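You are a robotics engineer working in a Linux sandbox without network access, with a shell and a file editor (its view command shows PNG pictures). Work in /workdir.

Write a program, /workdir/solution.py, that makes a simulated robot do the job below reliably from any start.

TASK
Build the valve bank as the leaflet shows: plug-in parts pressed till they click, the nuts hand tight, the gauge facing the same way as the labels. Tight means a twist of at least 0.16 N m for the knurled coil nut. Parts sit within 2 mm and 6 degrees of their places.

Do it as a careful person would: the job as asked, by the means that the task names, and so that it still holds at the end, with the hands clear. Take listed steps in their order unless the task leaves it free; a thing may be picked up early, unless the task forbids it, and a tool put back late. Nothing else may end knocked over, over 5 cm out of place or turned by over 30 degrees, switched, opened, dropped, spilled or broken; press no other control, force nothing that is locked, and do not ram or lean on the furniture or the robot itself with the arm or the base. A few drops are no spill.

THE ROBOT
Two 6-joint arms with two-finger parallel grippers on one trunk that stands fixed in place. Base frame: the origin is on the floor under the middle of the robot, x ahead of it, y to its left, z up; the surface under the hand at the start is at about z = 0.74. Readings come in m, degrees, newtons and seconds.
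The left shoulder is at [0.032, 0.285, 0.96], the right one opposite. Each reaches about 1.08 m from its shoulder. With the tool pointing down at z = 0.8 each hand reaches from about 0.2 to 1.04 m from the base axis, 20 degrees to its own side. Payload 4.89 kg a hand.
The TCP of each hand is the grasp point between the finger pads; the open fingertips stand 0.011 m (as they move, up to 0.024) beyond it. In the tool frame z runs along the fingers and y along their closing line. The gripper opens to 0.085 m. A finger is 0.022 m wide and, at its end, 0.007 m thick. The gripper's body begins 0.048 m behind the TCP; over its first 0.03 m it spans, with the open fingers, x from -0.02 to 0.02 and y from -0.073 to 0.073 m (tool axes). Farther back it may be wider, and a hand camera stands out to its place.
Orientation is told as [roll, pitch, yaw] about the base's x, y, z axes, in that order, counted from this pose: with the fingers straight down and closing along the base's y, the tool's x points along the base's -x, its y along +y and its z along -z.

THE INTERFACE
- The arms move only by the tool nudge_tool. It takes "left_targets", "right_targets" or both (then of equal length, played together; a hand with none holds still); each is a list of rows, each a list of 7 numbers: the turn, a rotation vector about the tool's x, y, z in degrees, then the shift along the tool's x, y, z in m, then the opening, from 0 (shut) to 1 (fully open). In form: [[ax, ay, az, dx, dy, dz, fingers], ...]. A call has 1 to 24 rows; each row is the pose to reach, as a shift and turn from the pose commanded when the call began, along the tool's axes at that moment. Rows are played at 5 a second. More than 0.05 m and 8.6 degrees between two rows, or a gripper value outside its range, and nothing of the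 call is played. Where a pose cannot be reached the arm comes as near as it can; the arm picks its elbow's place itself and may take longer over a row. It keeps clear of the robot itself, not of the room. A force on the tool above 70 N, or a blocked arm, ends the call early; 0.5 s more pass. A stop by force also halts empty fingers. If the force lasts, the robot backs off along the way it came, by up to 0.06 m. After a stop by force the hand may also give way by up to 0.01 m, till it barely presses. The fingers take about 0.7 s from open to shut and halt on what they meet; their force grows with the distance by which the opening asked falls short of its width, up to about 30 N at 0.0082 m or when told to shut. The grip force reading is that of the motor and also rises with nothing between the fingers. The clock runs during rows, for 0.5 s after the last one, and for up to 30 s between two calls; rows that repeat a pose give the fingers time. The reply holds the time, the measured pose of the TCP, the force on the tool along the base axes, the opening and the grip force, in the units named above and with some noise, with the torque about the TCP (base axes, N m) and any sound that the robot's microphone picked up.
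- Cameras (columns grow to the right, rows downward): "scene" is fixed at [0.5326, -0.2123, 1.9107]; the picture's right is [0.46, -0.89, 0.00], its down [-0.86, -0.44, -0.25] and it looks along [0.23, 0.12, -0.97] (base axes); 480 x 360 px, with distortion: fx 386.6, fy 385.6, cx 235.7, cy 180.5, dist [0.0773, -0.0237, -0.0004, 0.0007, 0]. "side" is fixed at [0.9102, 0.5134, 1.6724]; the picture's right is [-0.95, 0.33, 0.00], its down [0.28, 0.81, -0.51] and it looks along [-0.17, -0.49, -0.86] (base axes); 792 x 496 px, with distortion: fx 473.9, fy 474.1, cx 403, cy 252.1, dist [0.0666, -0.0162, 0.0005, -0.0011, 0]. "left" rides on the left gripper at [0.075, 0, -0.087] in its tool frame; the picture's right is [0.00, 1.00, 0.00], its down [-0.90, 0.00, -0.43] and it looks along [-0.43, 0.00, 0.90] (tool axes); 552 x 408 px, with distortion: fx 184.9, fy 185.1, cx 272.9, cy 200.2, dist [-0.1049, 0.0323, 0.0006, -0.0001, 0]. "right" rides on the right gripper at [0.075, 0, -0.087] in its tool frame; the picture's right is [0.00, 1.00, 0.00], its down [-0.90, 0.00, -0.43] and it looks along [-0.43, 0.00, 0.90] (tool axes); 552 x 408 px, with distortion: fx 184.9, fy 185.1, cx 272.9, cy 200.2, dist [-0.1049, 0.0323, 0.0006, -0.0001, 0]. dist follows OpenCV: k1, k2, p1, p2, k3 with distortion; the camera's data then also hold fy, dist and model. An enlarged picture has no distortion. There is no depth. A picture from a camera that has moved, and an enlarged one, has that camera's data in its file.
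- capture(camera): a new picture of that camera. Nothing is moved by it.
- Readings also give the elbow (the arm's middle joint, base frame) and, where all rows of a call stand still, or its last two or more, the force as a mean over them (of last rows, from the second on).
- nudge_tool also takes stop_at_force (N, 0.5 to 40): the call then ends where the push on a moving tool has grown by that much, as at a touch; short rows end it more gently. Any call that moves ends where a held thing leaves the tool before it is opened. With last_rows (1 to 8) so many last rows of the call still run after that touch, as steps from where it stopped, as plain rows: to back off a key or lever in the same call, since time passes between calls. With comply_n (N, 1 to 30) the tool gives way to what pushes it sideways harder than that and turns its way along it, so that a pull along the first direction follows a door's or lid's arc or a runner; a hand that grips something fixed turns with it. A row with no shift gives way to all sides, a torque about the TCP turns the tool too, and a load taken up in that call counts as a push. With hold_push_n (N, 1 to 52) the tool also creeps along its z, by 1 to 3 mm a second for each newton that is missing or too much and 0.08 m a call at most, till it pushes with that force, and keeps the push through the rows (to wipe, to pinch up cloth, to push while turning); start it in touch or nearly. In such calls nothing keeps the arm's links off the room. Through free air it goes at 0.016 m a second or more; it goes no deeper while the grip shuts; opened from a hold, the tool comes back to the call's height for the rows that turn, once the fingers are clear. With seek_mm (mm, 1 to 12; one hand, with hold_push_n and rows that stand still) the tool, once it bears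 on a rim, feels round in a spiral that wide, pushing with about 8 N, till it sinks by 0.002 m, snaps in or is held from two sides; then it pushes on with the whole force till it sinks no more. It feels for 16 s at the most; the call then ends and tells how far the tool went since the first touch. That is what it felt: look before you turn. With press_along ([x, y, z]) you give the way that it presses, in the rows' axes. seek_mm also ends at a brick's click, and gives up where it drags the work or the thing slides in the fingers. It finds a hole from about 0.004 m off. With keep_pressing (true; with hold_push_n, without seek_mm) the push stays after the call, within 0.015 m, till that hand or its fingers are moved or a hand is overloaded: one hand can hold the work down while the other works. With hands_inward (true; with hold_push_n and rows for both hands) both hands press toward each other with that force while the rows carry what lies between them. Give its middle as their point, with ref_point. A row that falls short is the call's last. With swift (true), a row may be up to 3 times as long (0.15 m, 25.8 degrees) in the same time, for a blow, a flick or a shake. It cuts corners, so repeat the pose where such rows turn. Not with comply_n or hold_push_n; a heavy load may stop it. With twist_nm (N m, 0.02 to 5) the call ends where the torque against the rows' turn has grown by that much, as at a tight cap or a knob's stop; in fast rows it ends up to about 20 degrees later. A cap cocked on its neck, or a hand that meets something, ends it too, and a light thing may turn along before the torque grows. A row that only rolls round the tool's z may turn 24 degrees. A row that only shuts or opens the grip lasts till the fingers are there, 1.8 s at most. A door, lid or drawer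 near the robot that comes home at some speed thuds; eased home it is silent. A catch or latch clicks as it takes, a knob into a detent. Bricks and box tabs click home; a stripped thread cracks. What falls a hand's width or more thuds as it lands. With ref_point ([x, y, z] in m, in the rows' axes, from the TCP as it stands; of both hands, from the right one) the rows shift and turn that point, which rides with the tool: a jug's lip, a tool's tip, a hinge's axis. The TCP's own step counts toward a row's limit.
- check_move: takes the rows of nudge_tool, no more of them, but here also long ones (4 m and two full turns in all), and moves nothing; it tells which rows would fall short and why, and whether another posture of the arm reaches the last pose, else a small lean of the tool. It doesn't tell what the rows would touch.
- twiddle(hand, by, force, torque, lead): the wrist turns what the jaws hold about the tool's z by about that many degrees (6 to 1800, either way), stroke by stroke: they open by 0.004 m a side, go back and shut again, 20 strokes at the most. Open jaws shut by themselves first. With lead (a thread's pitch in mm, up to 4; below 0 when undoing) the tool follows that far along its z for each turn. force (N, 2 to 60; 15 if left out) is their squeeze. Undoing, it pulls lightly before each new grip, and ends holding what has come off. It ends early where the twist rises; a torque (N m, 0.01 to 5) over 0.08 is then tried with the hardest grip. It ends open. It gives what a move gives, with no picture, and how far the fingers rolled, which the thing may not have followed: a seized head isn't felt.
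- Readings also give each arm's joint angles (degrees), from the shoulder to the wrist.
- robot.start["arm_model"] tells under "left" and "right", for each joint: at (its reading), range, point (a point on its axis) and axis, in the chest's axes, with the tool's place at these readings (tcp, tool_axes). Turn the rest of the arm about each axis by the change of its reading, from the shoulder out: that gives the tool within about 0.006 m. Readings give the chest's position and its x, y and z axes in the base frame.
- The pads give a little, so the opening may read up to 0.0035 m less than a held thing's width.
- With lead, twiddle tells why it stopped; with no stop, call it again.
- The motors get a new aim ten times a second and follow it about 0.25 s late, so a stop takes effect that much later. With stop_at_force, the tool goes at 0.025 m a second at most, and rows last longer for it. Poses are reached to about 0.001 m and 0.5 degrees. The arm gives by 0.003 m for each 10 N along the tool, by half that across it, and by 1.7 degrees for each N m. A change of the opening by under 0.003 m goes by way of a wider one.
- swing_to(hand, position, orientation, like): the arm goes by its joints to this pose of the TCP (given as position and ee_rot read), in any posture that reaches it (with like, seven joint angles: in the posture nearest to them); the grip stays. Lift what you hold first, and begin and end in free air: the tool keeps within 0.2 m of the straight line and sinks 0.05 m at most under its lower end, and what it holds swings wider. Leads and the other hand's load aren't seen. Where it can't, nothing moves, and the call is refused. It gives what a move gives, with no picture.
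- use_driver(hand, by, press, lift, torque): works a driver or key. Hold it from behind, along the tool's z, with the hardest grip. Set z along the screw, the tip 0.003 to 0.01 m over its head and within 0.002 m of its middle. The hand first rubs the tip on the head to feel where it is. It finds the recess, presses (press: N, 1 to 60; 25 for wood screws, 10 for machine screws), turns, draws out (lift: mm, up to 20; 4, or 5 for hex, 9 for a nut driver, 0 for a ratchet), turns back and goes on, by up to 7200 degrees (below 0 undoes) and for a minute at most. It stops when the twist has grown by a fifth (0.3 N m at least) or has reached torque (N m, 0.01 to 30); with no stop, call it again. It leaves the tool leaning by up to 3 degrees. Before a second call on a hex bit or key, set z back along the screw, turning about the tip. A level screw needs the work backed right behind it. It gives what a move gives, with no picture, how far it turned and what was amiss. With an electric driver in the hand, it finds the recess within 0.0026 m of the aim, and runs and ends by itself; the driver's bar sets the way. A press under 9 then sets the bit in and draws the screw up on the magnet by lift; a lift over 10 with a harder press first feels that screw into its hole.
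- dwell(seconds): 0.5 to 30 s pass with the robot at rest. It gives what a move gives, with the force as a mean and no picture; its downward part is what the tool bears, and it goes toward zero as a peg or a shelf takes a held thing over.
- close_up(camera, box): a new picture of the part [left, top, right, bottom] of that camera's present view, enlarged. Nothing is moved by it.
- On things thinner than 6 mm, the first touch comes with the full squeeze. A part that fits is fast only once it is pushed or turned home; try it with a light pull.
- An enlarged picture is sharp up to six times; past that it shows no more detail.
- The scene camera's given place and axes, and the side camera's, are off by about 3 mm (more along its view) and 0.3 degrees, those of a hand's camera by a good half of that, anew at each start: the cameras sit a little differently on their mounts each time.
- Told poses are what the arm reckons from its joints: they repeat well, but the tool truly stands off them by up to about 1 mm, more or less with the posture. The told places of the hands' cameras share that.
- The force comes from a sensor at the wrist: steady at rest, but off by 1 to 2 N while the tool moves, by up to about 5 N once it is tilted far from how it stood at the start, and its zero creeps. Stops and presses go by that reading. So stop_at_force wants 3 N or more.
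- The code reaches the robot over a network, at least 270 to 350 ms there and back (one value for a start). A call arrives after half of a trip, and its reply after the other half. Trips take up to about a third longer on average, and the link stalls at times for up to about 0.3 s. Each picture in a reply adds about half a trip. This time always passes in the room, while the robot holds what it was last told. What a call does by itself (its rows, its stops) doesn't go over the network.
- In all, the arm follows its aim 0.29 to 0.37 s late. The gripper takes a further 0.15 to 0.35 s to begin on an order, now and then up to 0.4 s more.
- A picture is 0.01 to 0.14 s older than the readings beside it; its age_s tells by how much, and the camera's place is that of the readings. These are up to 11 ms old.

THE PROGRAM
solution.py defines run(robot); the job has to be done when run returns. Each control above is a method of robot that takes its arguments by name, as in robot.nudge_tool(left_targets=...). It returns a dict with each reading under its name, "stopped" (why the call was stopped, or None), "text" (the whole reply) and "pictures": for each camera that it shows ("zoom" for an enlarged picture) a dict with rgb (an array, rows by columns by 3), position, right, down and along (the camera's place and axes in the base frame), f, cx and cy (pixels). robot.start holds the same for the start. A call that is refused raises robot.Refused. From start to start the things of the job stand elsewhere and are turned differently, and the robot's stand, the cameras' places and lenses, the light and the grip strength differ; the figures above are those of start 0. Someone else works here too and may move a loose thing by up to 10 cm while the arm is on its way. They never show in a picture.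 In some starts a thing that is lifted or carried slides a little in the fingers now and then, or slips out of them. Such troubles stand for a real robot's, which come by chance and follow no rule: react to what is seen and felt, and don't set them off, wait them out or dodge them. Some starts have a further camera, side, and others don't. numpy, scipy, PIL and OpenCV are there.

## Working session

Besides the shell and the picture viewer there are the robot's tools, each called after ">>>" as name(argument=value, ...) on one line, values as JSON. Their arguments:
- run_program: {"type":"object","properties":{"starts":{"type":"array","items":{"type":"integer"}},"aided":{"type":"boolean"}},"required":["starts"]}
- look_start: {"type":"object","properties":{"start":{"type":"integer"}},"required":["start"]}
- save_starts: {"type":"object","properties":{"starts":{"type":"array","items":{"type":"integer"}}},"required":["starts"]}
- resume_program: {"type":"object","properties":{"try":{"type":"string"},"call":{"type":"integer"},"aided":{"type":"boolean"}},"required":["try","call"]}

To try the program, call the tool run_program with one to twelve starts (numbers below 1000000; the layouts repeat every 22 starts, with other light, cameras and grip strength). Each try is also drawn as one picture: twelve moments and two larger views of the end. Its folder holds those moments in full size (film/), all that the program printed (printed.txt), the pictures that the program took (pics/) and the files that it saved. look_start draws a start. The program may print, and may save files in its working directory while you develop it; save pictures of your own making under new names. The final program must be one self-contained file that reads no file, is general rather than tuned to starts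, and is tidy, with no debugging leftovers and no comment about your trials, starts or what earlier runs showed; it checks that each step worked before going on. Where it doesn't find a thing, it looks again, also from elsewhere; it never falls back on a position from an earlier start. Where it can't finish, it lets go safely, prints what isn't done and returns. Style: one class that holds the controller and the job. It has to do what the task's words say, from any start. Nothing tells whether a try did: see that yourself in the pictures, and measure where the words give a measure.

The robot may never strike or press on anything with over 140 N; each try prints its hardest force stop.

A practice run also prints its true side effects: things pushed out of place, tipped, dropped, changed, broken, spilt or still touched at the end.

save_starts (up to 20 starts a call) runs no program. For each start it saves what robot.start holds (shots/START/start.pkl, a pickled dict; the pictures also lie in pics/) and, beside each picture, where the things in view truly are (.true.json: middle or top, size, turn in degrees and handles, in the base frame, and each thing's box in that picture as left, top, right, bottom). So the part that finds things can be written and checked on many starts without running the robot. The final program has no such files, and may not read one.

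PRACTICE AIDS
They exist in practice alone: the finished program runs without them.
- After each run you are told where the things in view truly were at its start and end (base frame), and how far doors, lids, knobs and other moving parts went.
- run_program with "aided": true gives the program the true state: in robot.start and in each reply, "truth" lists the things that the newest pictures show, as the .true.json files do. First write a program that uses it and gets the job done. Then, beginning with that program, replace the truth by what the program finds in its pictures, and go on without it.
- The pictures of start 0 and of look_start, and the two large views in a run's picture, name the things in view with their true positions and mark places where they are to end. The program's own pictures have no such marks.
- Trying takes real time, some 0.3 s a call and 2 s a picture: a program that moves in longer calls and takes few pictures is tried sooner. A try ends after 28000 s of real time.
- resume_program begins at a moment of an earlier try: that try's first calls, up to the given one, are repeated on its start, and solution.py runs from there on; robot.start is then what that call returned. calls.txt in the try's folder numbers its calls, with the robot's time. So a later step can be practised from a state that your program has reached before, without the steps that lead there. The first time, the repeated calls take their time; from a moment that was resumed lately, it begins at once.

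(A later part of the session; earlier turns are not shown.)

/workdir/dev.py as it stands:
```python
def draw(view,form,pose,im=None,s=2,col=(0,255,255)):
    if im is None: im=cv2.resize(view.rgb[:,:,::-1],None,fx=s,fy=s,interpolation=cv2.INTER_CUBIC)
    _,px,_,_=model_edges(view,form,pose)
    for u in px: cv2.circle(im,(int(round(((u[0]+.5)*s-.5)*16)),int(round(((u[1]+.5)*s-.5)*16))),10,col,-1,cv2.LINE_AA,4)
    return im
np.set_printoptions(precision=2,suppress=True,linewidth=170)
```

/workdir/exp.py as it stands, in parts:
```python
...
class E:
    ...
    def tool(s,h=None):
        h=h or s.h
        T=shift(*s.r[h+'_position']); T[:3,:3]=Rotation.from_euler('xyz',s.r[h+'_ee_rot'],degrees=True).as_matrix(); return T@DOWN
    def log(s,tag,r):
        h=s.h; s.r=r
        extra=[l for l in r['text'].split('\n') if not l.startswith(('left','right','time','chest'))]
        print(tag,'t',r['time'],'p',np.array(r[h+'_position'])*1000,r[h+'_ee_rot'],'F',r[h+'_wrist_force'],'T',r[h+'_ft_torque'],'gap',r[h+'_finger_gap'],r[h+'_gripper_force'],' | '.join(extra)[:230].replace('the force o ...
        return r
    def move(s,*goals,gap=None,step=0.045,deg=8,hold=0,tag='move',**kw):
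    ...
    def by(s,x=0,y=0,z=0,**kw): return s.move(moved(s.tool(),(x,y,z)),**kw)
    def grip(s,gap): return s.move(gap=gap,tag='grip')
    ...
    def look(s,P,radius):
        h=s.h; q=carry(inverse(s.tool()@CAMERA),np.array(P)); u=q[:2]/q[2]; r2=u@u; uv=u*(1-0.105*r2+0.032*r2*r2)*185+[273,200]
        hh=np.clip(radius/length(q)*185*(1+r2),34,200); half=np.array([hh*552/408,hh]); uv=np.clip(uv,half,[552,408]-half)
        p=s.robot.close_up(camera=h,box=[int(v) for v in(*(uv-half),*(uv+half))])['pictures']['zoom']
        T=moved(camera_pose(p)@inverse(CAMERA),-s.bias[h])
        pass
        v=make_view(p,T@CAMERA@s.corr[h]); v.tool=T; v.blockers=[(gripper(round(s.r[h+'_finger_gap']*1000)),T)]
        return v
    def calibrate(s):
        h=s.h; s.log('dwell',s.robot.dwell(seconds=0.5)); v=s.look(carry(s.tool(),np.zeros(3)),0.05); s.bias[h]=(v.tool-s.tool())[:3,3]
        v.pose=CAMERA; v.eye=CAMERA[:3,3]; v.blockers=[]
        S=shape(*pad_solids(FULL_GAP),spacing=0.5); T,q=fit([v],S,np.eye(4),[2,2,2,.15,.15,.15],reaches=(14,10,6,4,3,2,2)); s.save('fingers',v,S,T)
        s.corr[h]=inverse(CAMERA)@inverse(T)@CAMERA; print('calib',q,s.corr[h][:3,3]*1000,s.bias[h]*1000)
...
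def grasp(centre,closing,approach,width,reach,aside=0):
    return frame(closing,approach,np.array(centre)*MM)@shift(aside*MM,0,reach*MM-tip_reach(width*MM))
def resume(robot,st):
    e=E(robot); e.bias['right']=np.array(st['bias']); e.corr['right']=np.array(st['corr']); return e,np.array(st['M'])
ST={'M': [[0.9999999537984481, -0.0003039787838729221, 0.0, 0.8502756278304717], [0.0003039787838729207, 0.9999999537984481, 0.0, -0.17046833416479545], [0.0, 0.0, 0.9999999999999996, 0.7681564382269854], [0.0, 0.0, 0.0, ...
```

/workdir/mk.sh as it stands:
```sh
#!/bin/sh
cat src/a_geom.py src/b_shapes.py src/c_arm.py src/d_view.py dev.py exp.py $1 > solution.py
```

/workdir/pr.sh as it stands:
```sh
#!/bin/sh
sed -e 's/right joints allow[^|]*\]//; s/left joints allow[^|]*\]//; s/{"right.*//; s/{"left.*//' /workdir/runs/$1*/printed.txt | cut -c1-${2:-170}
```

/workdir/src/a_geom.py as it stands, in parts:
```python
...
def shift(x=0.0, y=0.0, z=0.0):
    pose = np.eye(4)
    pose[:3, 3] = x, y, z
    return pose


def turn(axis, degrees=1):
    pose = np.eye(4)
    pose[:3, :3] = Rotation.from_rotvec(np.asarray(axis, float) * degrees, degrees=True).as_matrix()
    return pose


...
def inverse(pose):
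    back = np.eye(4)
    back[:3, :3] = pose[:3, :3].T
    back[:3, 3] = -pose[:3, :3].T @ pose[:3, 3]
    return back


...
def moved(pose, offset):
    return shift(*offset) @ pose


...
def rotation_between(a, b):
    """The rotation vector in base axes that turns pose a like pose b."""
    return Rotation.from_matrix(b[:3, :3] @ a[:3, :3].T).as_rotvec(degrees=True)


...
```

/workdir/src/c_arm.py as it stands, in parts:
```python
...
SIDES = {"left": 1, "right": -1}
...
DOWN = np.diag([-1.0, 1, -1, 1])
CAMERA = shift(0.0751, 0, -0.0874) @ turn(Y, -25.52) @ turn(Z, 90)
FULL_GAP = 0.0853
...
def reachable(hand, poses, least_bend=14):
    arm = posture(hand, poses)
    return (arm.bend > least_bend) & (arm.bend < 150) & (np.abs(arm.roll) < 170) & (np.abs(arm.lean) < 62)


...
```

```bash
cd /workdir && ./pr.sh 011 250 | head -75
```

```text
   TRUE [0.85, -0.083, 0.841] -39.0 0 [0.835, 0.847]
nut above seat 0.008183593318764615
first t 158.0 p [850.5 -84.3 860.1] [-0.1, -0.2, -95.9] F [-0.1, -0.2, 2.3] T [0.01, 0.01, 0.03] gap 0.026 22.4  
   TRUE [0.85, -0.083, 0.84] -134.0 0 [0.834, 0.846]
grip t 161.0 p [850.3 -84.4 859.8] [-0.1, -0.2, -96.0] F [0.1, -0.4, -0.7] T [0.04, 0.01, 0.03] gap 0.036 0.1  
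   TRUE [0.85, -0.083, 0.84] -134.0 0 [0.834, 0.846]
move t 165.8 p [846.4 -85.8 861.2] [0.1, -12.5, 38.1] F [-0.2, -0.9, -0.5] T [0.15, -0.05, 0.04] gap 0.036 0.1  
grip t 167.4 p [846.6 -85.9 861.3] [0.1, -12.5, 38.1] F [0.7, -1.0, -0.2] T [0.11, -0.09, 0.01] gap 0.026 22.1  
turn t 172.4 p [847.7 -79.9 860.9] [0.0, -12.0, -57.8] F [-0.4, 1.1, 3.9] T [-0.03, -0.09, 0.05] gap 0.026 22.0  
   TRUE [0.85, -0.084, 0.84] 129.0 0 [0.834, 0.846]
   level 7.8285074785199305
back t 178.5 p [846.5 -86.2 859.3] [-0.3, -11.8, 37.7] F [-0.1, -0.5, -0.3] T [0.08, -0.03, 0.03] gap 0.026 21.3  
turn t 183.3 p [848.2 -79.7 859. ] [-0.2, -11.7, -57.8] F [-1.6, 0.3, 2.5] T [-0.05, -0.04, 0.05] gap 0.026 21.8  
   TRUE [0.85, -0.083, 0.84] 33.0 0 [0.833, 0.846]
   level 5.906854960695318
back t 189.1 p [847.2 -86.2 857.8] [-0.2, -12.0, 37.9] F [-0.3, 0.8, 0.0] T [0.08, 0.02, 0.02] gap 0.026 22.0  
turn t 193.8 p [848.1 -80.5 857.3] [0.1, -12.0, -57.7] F [-0.9, 0.9, 3.3] T [-0.08, 0.07, 0.05] gap 0.026 21.3  
   TRUE [0.85, -0.084, 0.839] -64.0 1 [0.833, 0.845]
   level 4.228546554361445
back t 199.6 p [846.7 -86.  855.4] [0.0, -11.8, 37.8] F [0.8, -0.5, -0.3] T [0.03, -0.02, 0.02] gap 0.026 22.1  
turn t 204.2 p [848.  -79.6 855. ] [-0.1, -11.9, -57.6] F [-3.3, 0.0, 1.5] T [-0.11, -0.08, 0.04] gap 0.026 21.5  
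   TRUE [0.85, -0.083, 0.839] -159.0 0 [0.833, 0.845]
   level 1.92119793298684
back t 209.8 p [846.9 -86.3 853.8] [-0.2, -12.3, 37.7] F [0.4, -0.1, -0.2] T [0.1, 0.05, 0.05] gap 0.026 21.8  
turn t 213.6 p [848.1 -80.1 853.4] [0.0, -12.0, -57.9] F [-0.9, 0.0, 2.6] T [-0.02, -0.03, 0.06] gap 0.026 21.7  
   TRUE [0.85, -0.083, 0.839] 104.0 0 [0.832, 0.845]
   level 0.3285074785199793
back t 219.4 p [847.  -85.3 851.6] [0.2, -12.0, 38.0] F [1.6, -1.6, 0.5] T [0.1, -0.04, 0.03] gap 0.0256 21.4  
turn t 221.0 p [846.4 -84.9 851.6] [0.4, -12.2, 22.2] F [1.3, -0.9, -0.5] T [0.09, -0.04, 0.0] gap 0.0256 21.7 stopped in row 3 (right hand): the torque grew by the amount asked; the commanded pose is now the measured one 
   TRUE [0.85, -0.083, 0.838] 89.0 0 [0.832, 0.844]
   level -1.4559337038406728
grip t 223.0 p [846.4 -84.8 851.6] [0.3, -12.2, 22.7] F [0.4, -0.1, -0.8] T [0.03, 0.03, 0.04] gap 0.034 0.1  
move t 224.4 p [847.1 -86.5 851.4] [0.1, -12.2, 38.1] F [-0.1, -0.1, -0.7] T [0.03, -0.04, 0.03] gap 0.034 0.1  
dwell t 226.2 p [847.  -86.6 851.4] [0.0, -12.1, 38.2] F [-0.1, -0.2, -0.5] T [0.02, -0.04, 0.02] gap 0.034 0.1  
grip t 227.8 p [846.9 -86.4 851.4] [0.0, -12.1, 38.2] F [-0.2, 0.5, -0.3] T [0.06, 0.02, 0.03] gap 0.0256 21.5  
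   TRUE [0.85, -0.084, 0.838] 88.0 0 [0.832, 0.845]
dwell t 230.0 p [847.  -86.5 851.4] [0.0, -12.1, 38.2] F [-0.3, 0.8, -0.3] T [0.04, 0.01, 0.03] gap 0.0256 21.8  
tight 0.12 t 238.8 p [846.  -83.3 851. ] [0.0, -11.7, -4.6] F [0.4, 0.2, -0.5] T [0.02, 0.01, -0.09] gap 0.0256 22.4 stopped in row 22 (right hand): the torque grew by the amount asked; the commanded pose is now the measured one 
   TRUE [0.85, -0.083, 0.838] 46.0 0 [0.832, 0.844]
grip t 240.8 p [846.  -83.4 851.1] [0.1, -11.7, -4.5] F [0.1, -0.3, -0.4] T [0.05, -0.01, 0.02] gap 0.0336 0.0  
move t 243.1 p [846.5 -85.9 851.8] [-0.3, -12.0, 38.3] F [-0.1, -0.8, -0.3] T [0.12, -0.03, 0.03] gap 0.0336 0.1  
grip t 244.6 p [846.6 -86.  852. ] [-0.3, -12.0, 38.3] F [0.2, -0.7, -0.1] T [0.07, -0.06, 0.0] gap 0.0256 22.1  
dwell t 246.4 p [846.6 -86.  852. ] [-0.3, -12.0, 38.3] F [0.2, -0.9, 0.0] T [0.09, -0.06, 0.01] gap 0.0256 22.0  
tight 0.15 t 252.6 p [845.9 -82.8 851.8] [0.0, -11.8, -10.1] F [-0.7, 0.2, -0.6] T [0.03, -0.08, 0.06] gap 0.0256 22.5  
   TRUE [0.85, -0.083, 0.838] -3.0 0 [0.832, 0.844]
grip t 254.7 p [845.9 -82.8 851.8] [0.0, -11.8, -10.1] F [-0.1, -0.4, -0.7] T [0.05, -0.05, 0.03] gap 0.0336 0.1  
move t 257.1 p [847.4 -86.1 851.2] [-0.1, -12.0, 38.1] F [0.3, -0.2, -0.6] T [0.04, 0.01, 0.03] gap 0.0336 0.1  
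grip t 258.7 p [847.3 -85.9 851.5] [0.0, -12.0, 38.0] F [-0.1, 0.8, 0.1] T [0.03, 0.05, 0.03] gap 0.0256 21.5  
dwell t 260.5 p [847.3 -85.9 851.5] [0.0, -12.0, 38.0] F [-0.1, 0.6, 0.0] T [0.08, 0.05, 0.03] gap 0.0256 21.4  
tight 0.18 t 269.9 p [846.5 -83.3 851.1] [0.2, -11.9, -9.7] F [0.6, -0.3, -0.1] T [0.02, 0.1, 0.19] gap 0.0256 21.9  
   TRUE [0.85, -0.084, 0.838] -51.0 0 [0.832, 0.844]
grip t 271.9 p [846.5 -83.3 851.2] [0.3, -11.9, -9.8] F [-0.4, -0.5, -0.2] T [0.07, -0.08, 0.03] gap 0.0336 0.1  
move t 274.1 p [847.1 -85.3 851.8] [-0.2, -11.9, 38.0] F [-0.1, -0.7, -0.6] T [0.1, -0.03, 0.02] gap 0.0336 0.0  
grip t 275.6 p [847.1 -85.4 851.9] [-0.2, -11.9, 38.1] F [0.1, -1.0, -0.4] T [0.12, -0.03, 0.03] gap 0.0256 22.1  
dwell t 277.5 p [847.1 -85.4 851.9] [-0.2, -11.9, 38.1] F [0.2, -0.9, -0.3] T [0.09, -0.02, 0.03] gap 0.0256 21.8  
tight 0.21 t 283.2 p [846.1 -82.9 851.8] [0.3, -12.2, -10.0] F [0.0, 0.2, -0.3] T [0.06, -0.02, 0.05] gap 0.0256 22.0  
   TRUE [0.85, -0.083, 0.838] -99.0 0 [0.832, 0.844]
grip t 285.3 p [846.1 -82.9 851.8] [0.3, -12.2, -10.0] F [-0.4, -0.4, -0.3] T [0.07, -0.07, 0.04] gap 0.0336 0.1  
move t 287.6 p [846.1 -85.9 850.9] [-0.2, -11.9, 37.6] F [0.2, -0.7, -0.5] T [0.11, 0.01, 0.04] gap 0.0336 0.2  
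grip t 289.2 p [846.2 -86.  851.2] [-0.2, -11.9, 37.6] F [0.3, -0.8, -0.3] T [0.11, -0.01, 0.04] gap 0.026 22.4  
dwell t 291.0 p [846.2 -86.  851.2] [-0.2, -11.9, 37.6] F [0.0, -0.7, -0.7] T [0.09, -0.04, 0.04] gap 0.026 21.7  
tight 0.24 t 297.2 p [845.6 -82.1 851.2] [-0.2, -11.5, -9.7] F [-4.2, -0.9, -1.1] T [0.15, 0.06, 0.1] gap 0.026 21.8  
   TRUE [0.85, -0.083, 0.838] -147.0 0 [0.832, 0.844]
grip t 299.6 p [845.6 -82.1 851.3] [-0.1, -11.5, -9.8] F [-0.6, -0.6, -0.9] T [0.08, -0.12, 0.03] gap 0.0336 0.0  
move t 301.9 p [847.8 -86.7 852. ] [-0.4, -12.2, 38.1] F [0.6, -1.1, -0.7] T [0.17, 0.05, 0.05] gap 0.0336 0.0  
grip t 303.6 p [847.5 -86.3 852.2] [-0.3, -12.2, 38.1] F [-0.6, 0.7, -0.1] T [0.15, 0.05, 0.03] gap 0.026 21.7  
dwell t 305.4 p [847.5 -86.3 852.2] [-0.3, -12.2, 38.1] F [-0.8, 0.9, 0.0] T [0.17, 0.07, 0.05] gap 0.026 22.2  
tight 0.27 t 311.3 p [846.4 -83.1 852. ] [0.1, -12.1, -10.1] F [0.6, 0.6, 2.3] T [0.01, -0.01, 0.07] gap 0.026 21.8  
   TRUE [0.85, -0.084, 0.838] 163.0 1 [0.831, 0.844]
grip t 313.8 p [846.  -83.3 851.5] [0.1, -12.1, -10.1] F [-0.4, -0.8, -0.7] T [0.1, -0.08, 0.04] gap 0.0336 0.0  
move t 316.2 p [846.6 -86.4 851.2] [-0.1, -12.0, 38.0] F [0.3, -0.7, -0.7] T [0.12, 0.02, 0.04] gap 0.0336 0.1  
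grip t 318.0 p [846.6 -86.4 851.4] [0.0, -12.0, 38.0] F [0.3, -0.6, -0.2] T [0.1, 0.04, 0.06] gap 0.0256 22.3  
dwell t 319.8 p [846.6 -86.4 851.4] [0.0, -12.0, 38.0] F [0.3, -0.9, -0.3] T [0.15, 0.04, 0.06] gap 0.0256 21.9  
tight 0.30 t 326.4 p [846.1 -82.5 851.4] [-0.1, -11.5, -9.5] F [-4.1, -2.1, -0.8] T [0.06, 0.11, 0.16] gap 0.0256 22.1  
   TRUE [0.85, -0.083, 0.837] 116.0 0 [0.831, 0.843]
```

```bash
cd /workdir && cat > e5.py <<'E'
def play(e,steps,tag,**kw):
    h=e.h; start=e.tool()
    rows=[[float(v) for v in(*rotation_between(np.eye(4),inverse(start)@p),*(inverse(start)@p)[:3,3],g/FULL_GAP)] for p,g in steps]
    e.open[h]=steps[-1][1]/FULL_GAP
    return e.log(tag,e.robot.nudge_tool(**{h+'_targets':rows},**kw))
def nut(e):
    r=e.robot.close_up(camera='right',box=[230,120,316,220])
    for t in r.get('truth',[]):
        if ('nut' in t['name'] or 'coil' in t['name']) and abs(t['centre'][1]+0.083)<0.01: print('   TRUE',t['name'],t['centre'],t['yaw'],t['tilt'],t['foot_top_z'])
def run(robot):
    e,M=resume(robot,ST)
    seat=M@shift(0,0.087,0.059); c=seat[:3,3]
    def G(ang): return seat@turn(Z,ang)@grasp((0,0,6),Y,-Z,25.5,3.5)
    nut(e); e.open['right']=0.4
    for tw in(0.12,0.15,0.18,0.21,0.24,0.28,0.33):
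        e.move(G(30),gap=0.034); e.grip(0); e.log('dwell',robot.dwell(seconds=1))
        play(e,[(G(30-2*k),0) for k in range(1,25)],'tight %.2f'%tw,twist_nm=tw); nut(e)
        e.grip(0.034)
    e.move(G(30),gap=0.034); e.grip(0); e.log('dwell',robot.dwell(seconds=1))
    for k in range(5):
        play(e,[(e.tool()@turn(Z,2*k),0) for k in range(1,5)]+[(e.tool()@turn(Z,8),0)]*4,'more'); e.log('dwell',robot.dwell(seconds=1))
    nut(e); e.grip(0.034)
    for tq in(0.22,0.3,0.5):
        e.log('twiddle %.2f'%tq,robot.twiddle(hand='right',by=120,lead=1.5,torque=tq,force=30)); nut(e)
    e.open['right']=0.45; e.by(z=0.05)
E
./mk.sh e5.py
```

```text
(no output)
```

>>> resume_program(try="009_start4", call=110, aided=true)

```text
start 4: the program ran to its end; ended at 497 s after 65 calls; force stops 0; side effects: none; picture: runs/012_start4/film.png
truly, at the start (base frame, m): valve gasket middle [0.713, -0.107, 0.758], turned -88.0 degrees; valve gasket middle [0.715, -0.163, 0.758], turned -88.0 degrees; valve gasket middle [0.718, -0.219, 0.758], turned -88.0 degrees; valve gasket middle [0.72, -0.275, 0.758], turned -88.0 degrees; solenoid coil middle [0.983, 0.318, 0.755], turned -127.0 degrees; solenoid coil middle [0.845, 0.154, 0.755], turned 24.0 degrees; solenoid coil middle [0.982, -0.127, 0.755], turned -5.0 degrees; plug-in valve middle [0.657, 0.041, 0.773], turned -102.0 degrees; plug-in valve middle [0.645, 0.247, 0.773], turned -41.0 degrees; plug-in valve middle [0.92, 0.075, 0.773], turned 21.0 degrees; knurled coil nut middle [0.711, 0.294, 0.746], turned 106.0 degrees; knurled coil nut middle [0.839, 0.101, 0.746], turned 96.0 degrees; knurled coil nut middle [0.644, -0.029, 0.746], turned -37.0 degrees; blanking block middle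 [0.717, -0.396, 0.748], turned -147.0 degrees; manifold gauge middle [0.825, -0.409, 0.751], turned 80.0 degrees; supply coupling middle [0.648, -0.191, 0.758], turned -158.0 degrees
truly, at the end (base frame, m): valve gasket middle [0.85, -0.084, 0.77], turned -90.0 degrees; valve gasket middle [0.715, -0.163, 0.758], turned -88.0 degrees; valve gasket middle [0.718, -0.219, 0.758], turned -88.0 degrees; valve gasket middle [0.85, -0.257, 0.77], turned -90.0 degrees; solenoid coil middle [0.983, 0.318, 0.755], turned -127.0 degrees; solenoid coil middle [0.845, 0.154, 0.755], turned 24.0 degrees; solenoid coil middle [0.85, -0.083, 0.812], turned -59.0 degrees; plug-in valve middle [0.85, -0.083, 0.804], turned -90.0 degrees; plug-in valve middle [0.645, 0.247, 0.773], turned -41.0 degrees; plug-in valve middle [0.92, 0.075, 0.773], turned 21.0 degrees; knurled coil nut middle [0.711, 0.294, 0.746], turned 106.0 degrees; knurled coil nut middle [0.839, 0.101, 0.746], turned 96.0 degrees; knurled coil nut middle [0.85, -0.083, 0.833], turned -60.0 degrees; blanking block middle [0.717, -0.396, 0.748], turned -147.0 degrees; manifold gauge middle [0.825, -0.409, 0.751], turned 80.0 degrees; supply coupling middle [0.648, -0.191, 0.758], turned -158.0 degrees
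9] T [0.09, 0.1, 0.01] gap 0.026 21.6  
more t 410.1 p [850.3 -83.5 853.2] [0.1, 0.0, 22.3] F [0.2, -0.4, -0.9] T [0.06, 0.03, 0.12] gap 0.026 21.8  
dwell t 411.9 p [850.3 -83.4 853.2] [0.1, 0.0, 22.3] F [0.3, -0.7, -0.9] T [0.1, 0.03, 0.08] gap 0.026 22.4  
more t 414.5 p [850.3 -83.4 853.2] [0.0, 0.0, 14.7] F [0.2, -0.7, -1.0] T [0.06, 0.02, 0.15] gap 0.026 21.8  
dwell t 416.3 p [850.3 -83.4 853.2] [0.0, 0.0, 14.6] F [0.2, -0.7, -0.8] T [0.08, 0.01, 0.07] gap 0.026 21.6  
more t 418.9 p [850.2 -83.4 853.2] [0.0, 0.0, 6.3] F [-0.2, -0.5, -0.8] T [0.05, -0.02, 0.11] gap 0.026 21.6  
dwell t 420.7 p [850.2 -83.4 853.2] [0.0, 0.0, 6.3] F [-0.3, -0.7, -0.6] T [0.09, -0.04, 0.08] gap 0.026 22.6  
more t 423.3 p [850.4 -83.4 853.2] [0.0, -0.1, -1.4] F [0.8, -0.6, -0.9] T [0.07, 0.01, 0.14] gap 0.026 21.7  
dwell t 425.1 p [850.4 -83.4 853.2] [0.0, -0.1, -1.5] F [0.9, -0.7, -0.8] T [0.08, 0.03, 0.1] gap 0.026 21.6  
more t 427.7 p [850.4 -83.4 853.2] [0.0, -0.1, -9.4] F [0.2, -0.5, -0.7] T [0.06, 0.03, 0.14] gap 0.026 21.6  
dwell t 429.5 p [850.4 -83.4 853.2] [0.0, -0.1, -9.5] F [0.4, -0.3, -0.6] T [0.03, 0.06, 0.11] gap 0.026 22.1  
   TRUE solenoid coil [0.85, -0.083, 0.812] -58.0 0 [0.797, 0.827]
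   TRUE knurled coil nut [0.85, -0.083, 0.833] -57.0 0 [0.827, 0.839]
grip t 432.0 p [850.4 -83.4 853.2] [0.0, -0.1, -10.0] F [0.2, 0.0, -0.6] T [0.0, 0.03, 0.02] gap 0.034 0.0  
twiddle 0.22 t 442.6 p [850.6 -82.9 852.6] [0.0, 0.0, -129.7] F [0.1, -0.7, -0.6] T [0.09, 0.03, 0.01] gap 0.0392 0.2 fingers rolled: 120.0 | strokes: 2 {'fingers rolled': 120.0, 'strokes': 2}
   TRUE solenoid coil [0.85, -0.083, 0.812] -58.0 0 [0.797, 0.827]
   TRUE knurled coil nut [0.85, -0.083, 0.833] -58.0 0 [0.827, 0.839]
twiddle 0.30 t 468.6 p [850.4 -83.3 852.5] [-0.1, 0.0, -129.2] F [0.2, -0.5, -0.8] T [0.07, 0.04, 0.02] gap 0.0392 0.1 fingers rolled: 120.0 | strokes: 2 {'fingers rolled': 120.0, 'strokes': 2}
   TRUE solenoid coil [0.85, -0.083, 0.812] -58.0 0 [0.797, 0.827]
   TRUE knurled coil nut [0.85, -0.083, 0.833] -59.0 0 [0.827, 0.839]
twiddle 0.50 t 494.4 p [850.5 -83.2 852.4] [-0.2, 0.0, -129.0] F [0.3, -0.2, -0.8] T [0.01, 0.04, 0.01] gap 0.0392 0.1 fingers rolled: 120.0 | strokes: 2 {'fingers rolled': 120.0, 'strokes': 2}
   TRUE solenoid coil [0.85, -0.083, 0.812] -59.0 0 [0.797, 0.827]
   TRUE knurled coil nut [0.85, -0.083, 0.833] -60.0 0 [0.827, 0.839]
move t 496.9 p [851.  -83.1 902.2] [-0.2, 0.0, -129.0] F [0.1, -0.6, -0.8] T [0.07, 0.02, 0.01] gap 0.0384 0.0
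```

```bash
cd /workdir && ./pr.sh 012 250 | grep -v '^grip\|^move'
```

```text
   TRUE solenoid coil [0.85, -0.083, 0.812] -56.0 0 [0.797, 0.827]
   TRUE knurled coil nut [0.85, -0.083, 0.833] -49.0 0 [0.827, 0.839]
dwell t 329.5 p [850.1 -83.6 853.9] [0.1, 0.1, 29.7] F [0.5, -0.4, -0.4] T [0.05, 0.09, 0.02] gap 0.026 22.3  
tight 0.12 t 330.7 p [850.4 -83.4 853.9] [0.1, 0.1, 29.0] F [-0.6, -0.5, -0.3] T [0.13, 0.0, -0.18] gap 0.026 22.1 stopped in row 2 (right hand): the torque grew by the amount asked; the commanded pose is now the measured one 
   TRUE solenoid coil [0.85, -0.083, 0.812] -56.0 0 [0.797, 0.827]
   TRUE knurled coil nut [0.85, -0.083, 0.833] -48.0 0 [0.827, 0.839]
dwell t 337.4 p [850.2 -83.2 854.4] [0.0, -0.3, 30.1] F [0.3, -0.5, 0.8] T [0.13, 0.05, 0.05] gap 0.026 21.5  
tight 0.15 t 338.6 p [850.1 -83.7 854.3] [0.2, 0.0, 28.8] F [-0.9, 0.1, 0.8] T [0.06, 0.01, -0.16] gap 0.026 22.0 stopped in row 3 (right hand): the torque grew by the amount asked; the commanded pose is now the measured one 
   TRUE solenoid coil [0.85, -0.083, 0.812] -56.0 0 [0.797, 0.827]
   TRUE knurled coil nut [0.85, -0.083, 0.833] -47.0 0 [0.827, 0.839]
dwell t 345.5 p [850.6 -83.3 853.5] [0.1, 0.0, 30.1] F [-0.4, -0.5, -0.6] T [0.1, -0.03, 0.04] gap 0.026 22.1  
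tight 0.18 t 347.5 p [850.4 -83.2 853.5] [-0.1, 0.1, 24.4] F [0.0, -0.3, -0.6] T [0.09, 0.03, -0.17] gap 0.026 21.7 stopped in row 4 (right hand): the torque grew by the amount asked; the commanded pose is now the measured one 
   TRUE solenoid coil [0.85, -0.083, 0.812] -56.0 0 [0.797, 0.827]
   TRUE knurled coil nut [0.85, -0.083, 0.833] -48.0 0 [0.827, 0.839]
dwell t 354.1 p [850.4 -83.2 853.5] [-0.1, 0.1, 30.0] F [0.1, -1.2, -0.8] T [0.14, 0.03, 0.03] gap 0.026 21.9  
tight 0.21 t 357.6 p [850.2 -83.4 853.5] [0.3, 0.0, 18.9] F [0.0, -0.5, -0.6] T [0.11, 0.01, -0.16] gap 0.026 21.5 stopped in row 8 (right hand): the torque grew by the amount asked; the commanded pose is now the measured one 
   TRUE solenoid coil [0.85, -0.083, 0.812] -56.0 0 [0.797, 0.827]
   TRUE knurled coil nut [0.85, -0.083, 0.833] -49.0 0 [0.827, 0.839]
dwell t 364.5 p [850.  -83.6 853.8] [-0.1, 0.0, 29.8] F [-0.1, -0.4, -0.3] T [0.07, 0.02, 0.0] gap 0.026 21.4  
tight 0.24 t 368.3 p [850.  -83.5 853.8] [0.0, 0.1, 14.7] F [0.3, -0.5, -0.4] T [0.1, 0.06, -0.15] gap 0.026 21.7 stopped in row 10 (right hand): the torque grew by the amount asked; the commanded pose is now the measured one 
   TRUE solenoid coil [0.85, -0.083, 0.812] -56.0 0 [0.797, 0.827]
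   TRUE knurled coil nut [0.85, -0.083, 0.833] -50.0 0 [0.827, 0.839]
dwell t 375.7 p [850.  -83.5 853.8] [0.0, 0.1, 30.1] F [0.6, -0.7, -0.7] T [0.1, 0.08, -0.01] gap 0.026 21.2  
tight 0.28 t 383.9 p [850.3 -83.4 853.6] [-0.1, -0.1, -17.4] F [0.2, -0.8, -0.6] T [0.1, 0.04, 0.24] gap 0.026 21.4  
   TRUE solenoid coil [0.85, -0.083, 0.812] -57.0 0 [0.797, 0.827]
   TRUE knurled coil nut [0.85, -0.083, 0.833] -53.0 0 [0.827, 0.839]
dwell t 391.9 p [850.2 -83.4 853.5] [-0.1, -0.1, 30.2] F [0.1, -0.7, -0.8] T [0.11, 0.02, 0.01] gap 0.026 21.7  
tight 0.33 t 399.7 p [850.7 -83.4 853.5] [-0.1, 0.2, -17.6] F [-0.1, -0.3, -0.9] T [0.08, -0.03, 0.22] gap 0.026 22.1  
   TRUE solenoid coil [0.85, -0.083, 0.812] -57.0 0 [0.797, 0.827]
   TRUE knurled coil nut [0.85, -0.083, 0.833] -54.0 0 [0.827, 0.839]
dwell t 407.5 p [850.3 -83.5 853.2] [0.1, -0.1, 30.1] F [0.4, -0.3, -0.9] T [0.09, 0.1, 0.01] gap 0.026 21.6  
more t 410.1 p [850.3 -83.5 853.2] [0.1, 0.0, 22.3] F [0.2, -0.4, -0.9] T [0.06, 0.03, 0.12] gap 0.026 21.8  
dwell t 411.9 p [850.3 -83.4 853.2] [0.1, 0.0, 22.3] F [0.3, -0.7, -0.9] T [0.1, 0.03, 0.08] gap 0.026 22.4  
more t 414.5 p [850.3 -83.4 853.2] [0.0, 0.0, 14.7] F [0.2, -0.7, -1.0] T [0.06, 0.02, 0.15] gap 0.026 21.8  
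dwell t 416.3 p [850.3 -83.4 853.2] [0.0, 0.0, 14.6] F [0.2, -0.7, -0.8] T [0.08, 0.01, 0.07] gap 0.026 21.6  
more t 418.9 p [850.2 -83.4 853.2] [0.0, 0.0, 6.3] F [-0.2, -0.5, -0.8] T [0.05, -0.02, 0.11] gap 0.026 21.6  
dwell t 420.7 p [850.2 -83.4 853.2] [0.0, 0.0, 6.3] F [-0.3, -0.7, -0.6] T [0.09, -0.04, 0.08] gap 0.026 22.6  
more t 423.3 p [850.4 -83.4 853.2] [0.0, -0.1, -1.4] F [0.8, -0.6, -0.9] T [0.07, 0.01, 0.14] gap 0.026 21.7  
dwell t 425.1 p [850.4 -83.4 853.2] [0.0, -0.1, -1.5] F [0.9, -0.7, -0.8] T [0.08, 0.03, 0.1] gap 0.026 21.6  
more t 427.7 p [850.4 -83.4 853.2] [0.0, -0.1, -9.4] F [0.2, -0.5, -0.7] T [0.06, 0.03, 0.14] gap 0.026 21.6  
dwell t 429.5 p [850.4 -83.4 853.2] [0.0, -0.1, -9.5] F [0.4, -0.3, -0.6] T [0.03, 0.06, 0.11] gap 0.026 22.1  
   TRUE solenoid coil [0.85, -0.083, 0.812] -58.0 0 [0.797, 0.827]
   TRUE knurled coil nut [0.85, -0.083, 0.833] -57.0 0 [0.827, 0.839]
twiddle 0.22 t 442.6 p [850.6 -82.9 852.6] [0.0, 0.0, -129.7] F [0.1, -0.7, -0.6] T [0.09, 0.03, 0.01] gap 0.0392 0.2 fingers rolled: 120.0 | strokes: 2 {'fingers rolled': 120.0, 'strokes': 2}
   TRUE solenoid coil [0.85, -0.083, 0.812] -58.0 0 [0.797, 0.827]
   TRUE knurled coil nut [0.85, -0.083, 0.833] -58.0 0 [0.827, 0.839]
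twiddle 0.30 t 468.6 p [850.4 -83.3 852.5] [-0.1, 0.0, -129.2] F [0.2, -0.5, -0.8] T [0.07, 0.04, 0.02] gap 0.0392 0.1 fingers rolled: 120.0 | strokes: 2 {'fingers rolled': 120.0, 'strokes': 2}
   TRUE solenoid coil [0.85, -0.083, 0.812] -58.0 0 [0.797, 0.827]
   TRUE knurled coil nut [0.85, -0.083, 0.833] -59.0 0 [0.827, 0.839]
twiddle 0.50 t 494.4 p [850.5 -83.2 852.4] [-0.2, 0.0, -129.0] F [0.3, -0.2, -0.8] T [0.01, 0.04, 0.01] gap 0.0392 0.1 fingers rolled: 120.0 | strokes: 2 {'fingers rolled': 120.0, 'strokes': 2}
   TRUE solenoid coil [0.85, -0.083, 0.812] -59.0 0 [0.797, 0.827]
   TRUE knurled coil nut [0.85, -0.083, 0.833] -60.0 0 [0.827, 0.839]
```

```bash
cd /workdir && cat > e6.py <<'E'
def vantage(hand,point,distance,yaw=0):
    for tilt in range(0,45,5):
        T=turn(Z,yaw)@turn(Y,-tilt)@DOWN
        sight=(T@turn(Y,-9))[:3,2]
        T=moved(T,point-distance*sight-(T@CAMERA)[:3,3])
        if reachable(hand,T,20): return T
def run(robot):
    e=E(robot); out=[]
    e.log=lambda tag,r: setattr(e,'r',r) or r
    e.h='right'; e.move(moved(DOWN,(0.45,-0.6,1.05)))
    for h,pts in(('left',[(0.72,0.08),(0.97,0.08),(0.97,0.34),(0.72,0.34)]),('right',[(0.72,-0.44),(0.72,-0.18),(0.97,-0.18),(0.97,-0.44),(0.97,-0.66),(0.72,-0.66)])):
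        e.h=h
        for k,(x,y) in enumerate(pts):
            P=np.array([x,y,0.74]); e.move(vantage(h,P,0.33))
            if k==0: e.calibrate()
            v=e.look(P,0.165)
            out.append(dict(hand=h,pose=v.pose,tool=v.tool,pic=dict(rgb=v.rgb,f=v.focal[0],fy=v.focal[1],cx=v.centre[0],cy=v.centre[1])))
        e.move(moved(DOWN,(0.45,0.58*SIDES[h],1.05)))
    e.grip(0); print('grip',e.r['right_gripper_force'])
    pickle.dump(out,open('survey.pkl','wb'))
E
./mk.sh e6.py
```

```text
(no output)
```

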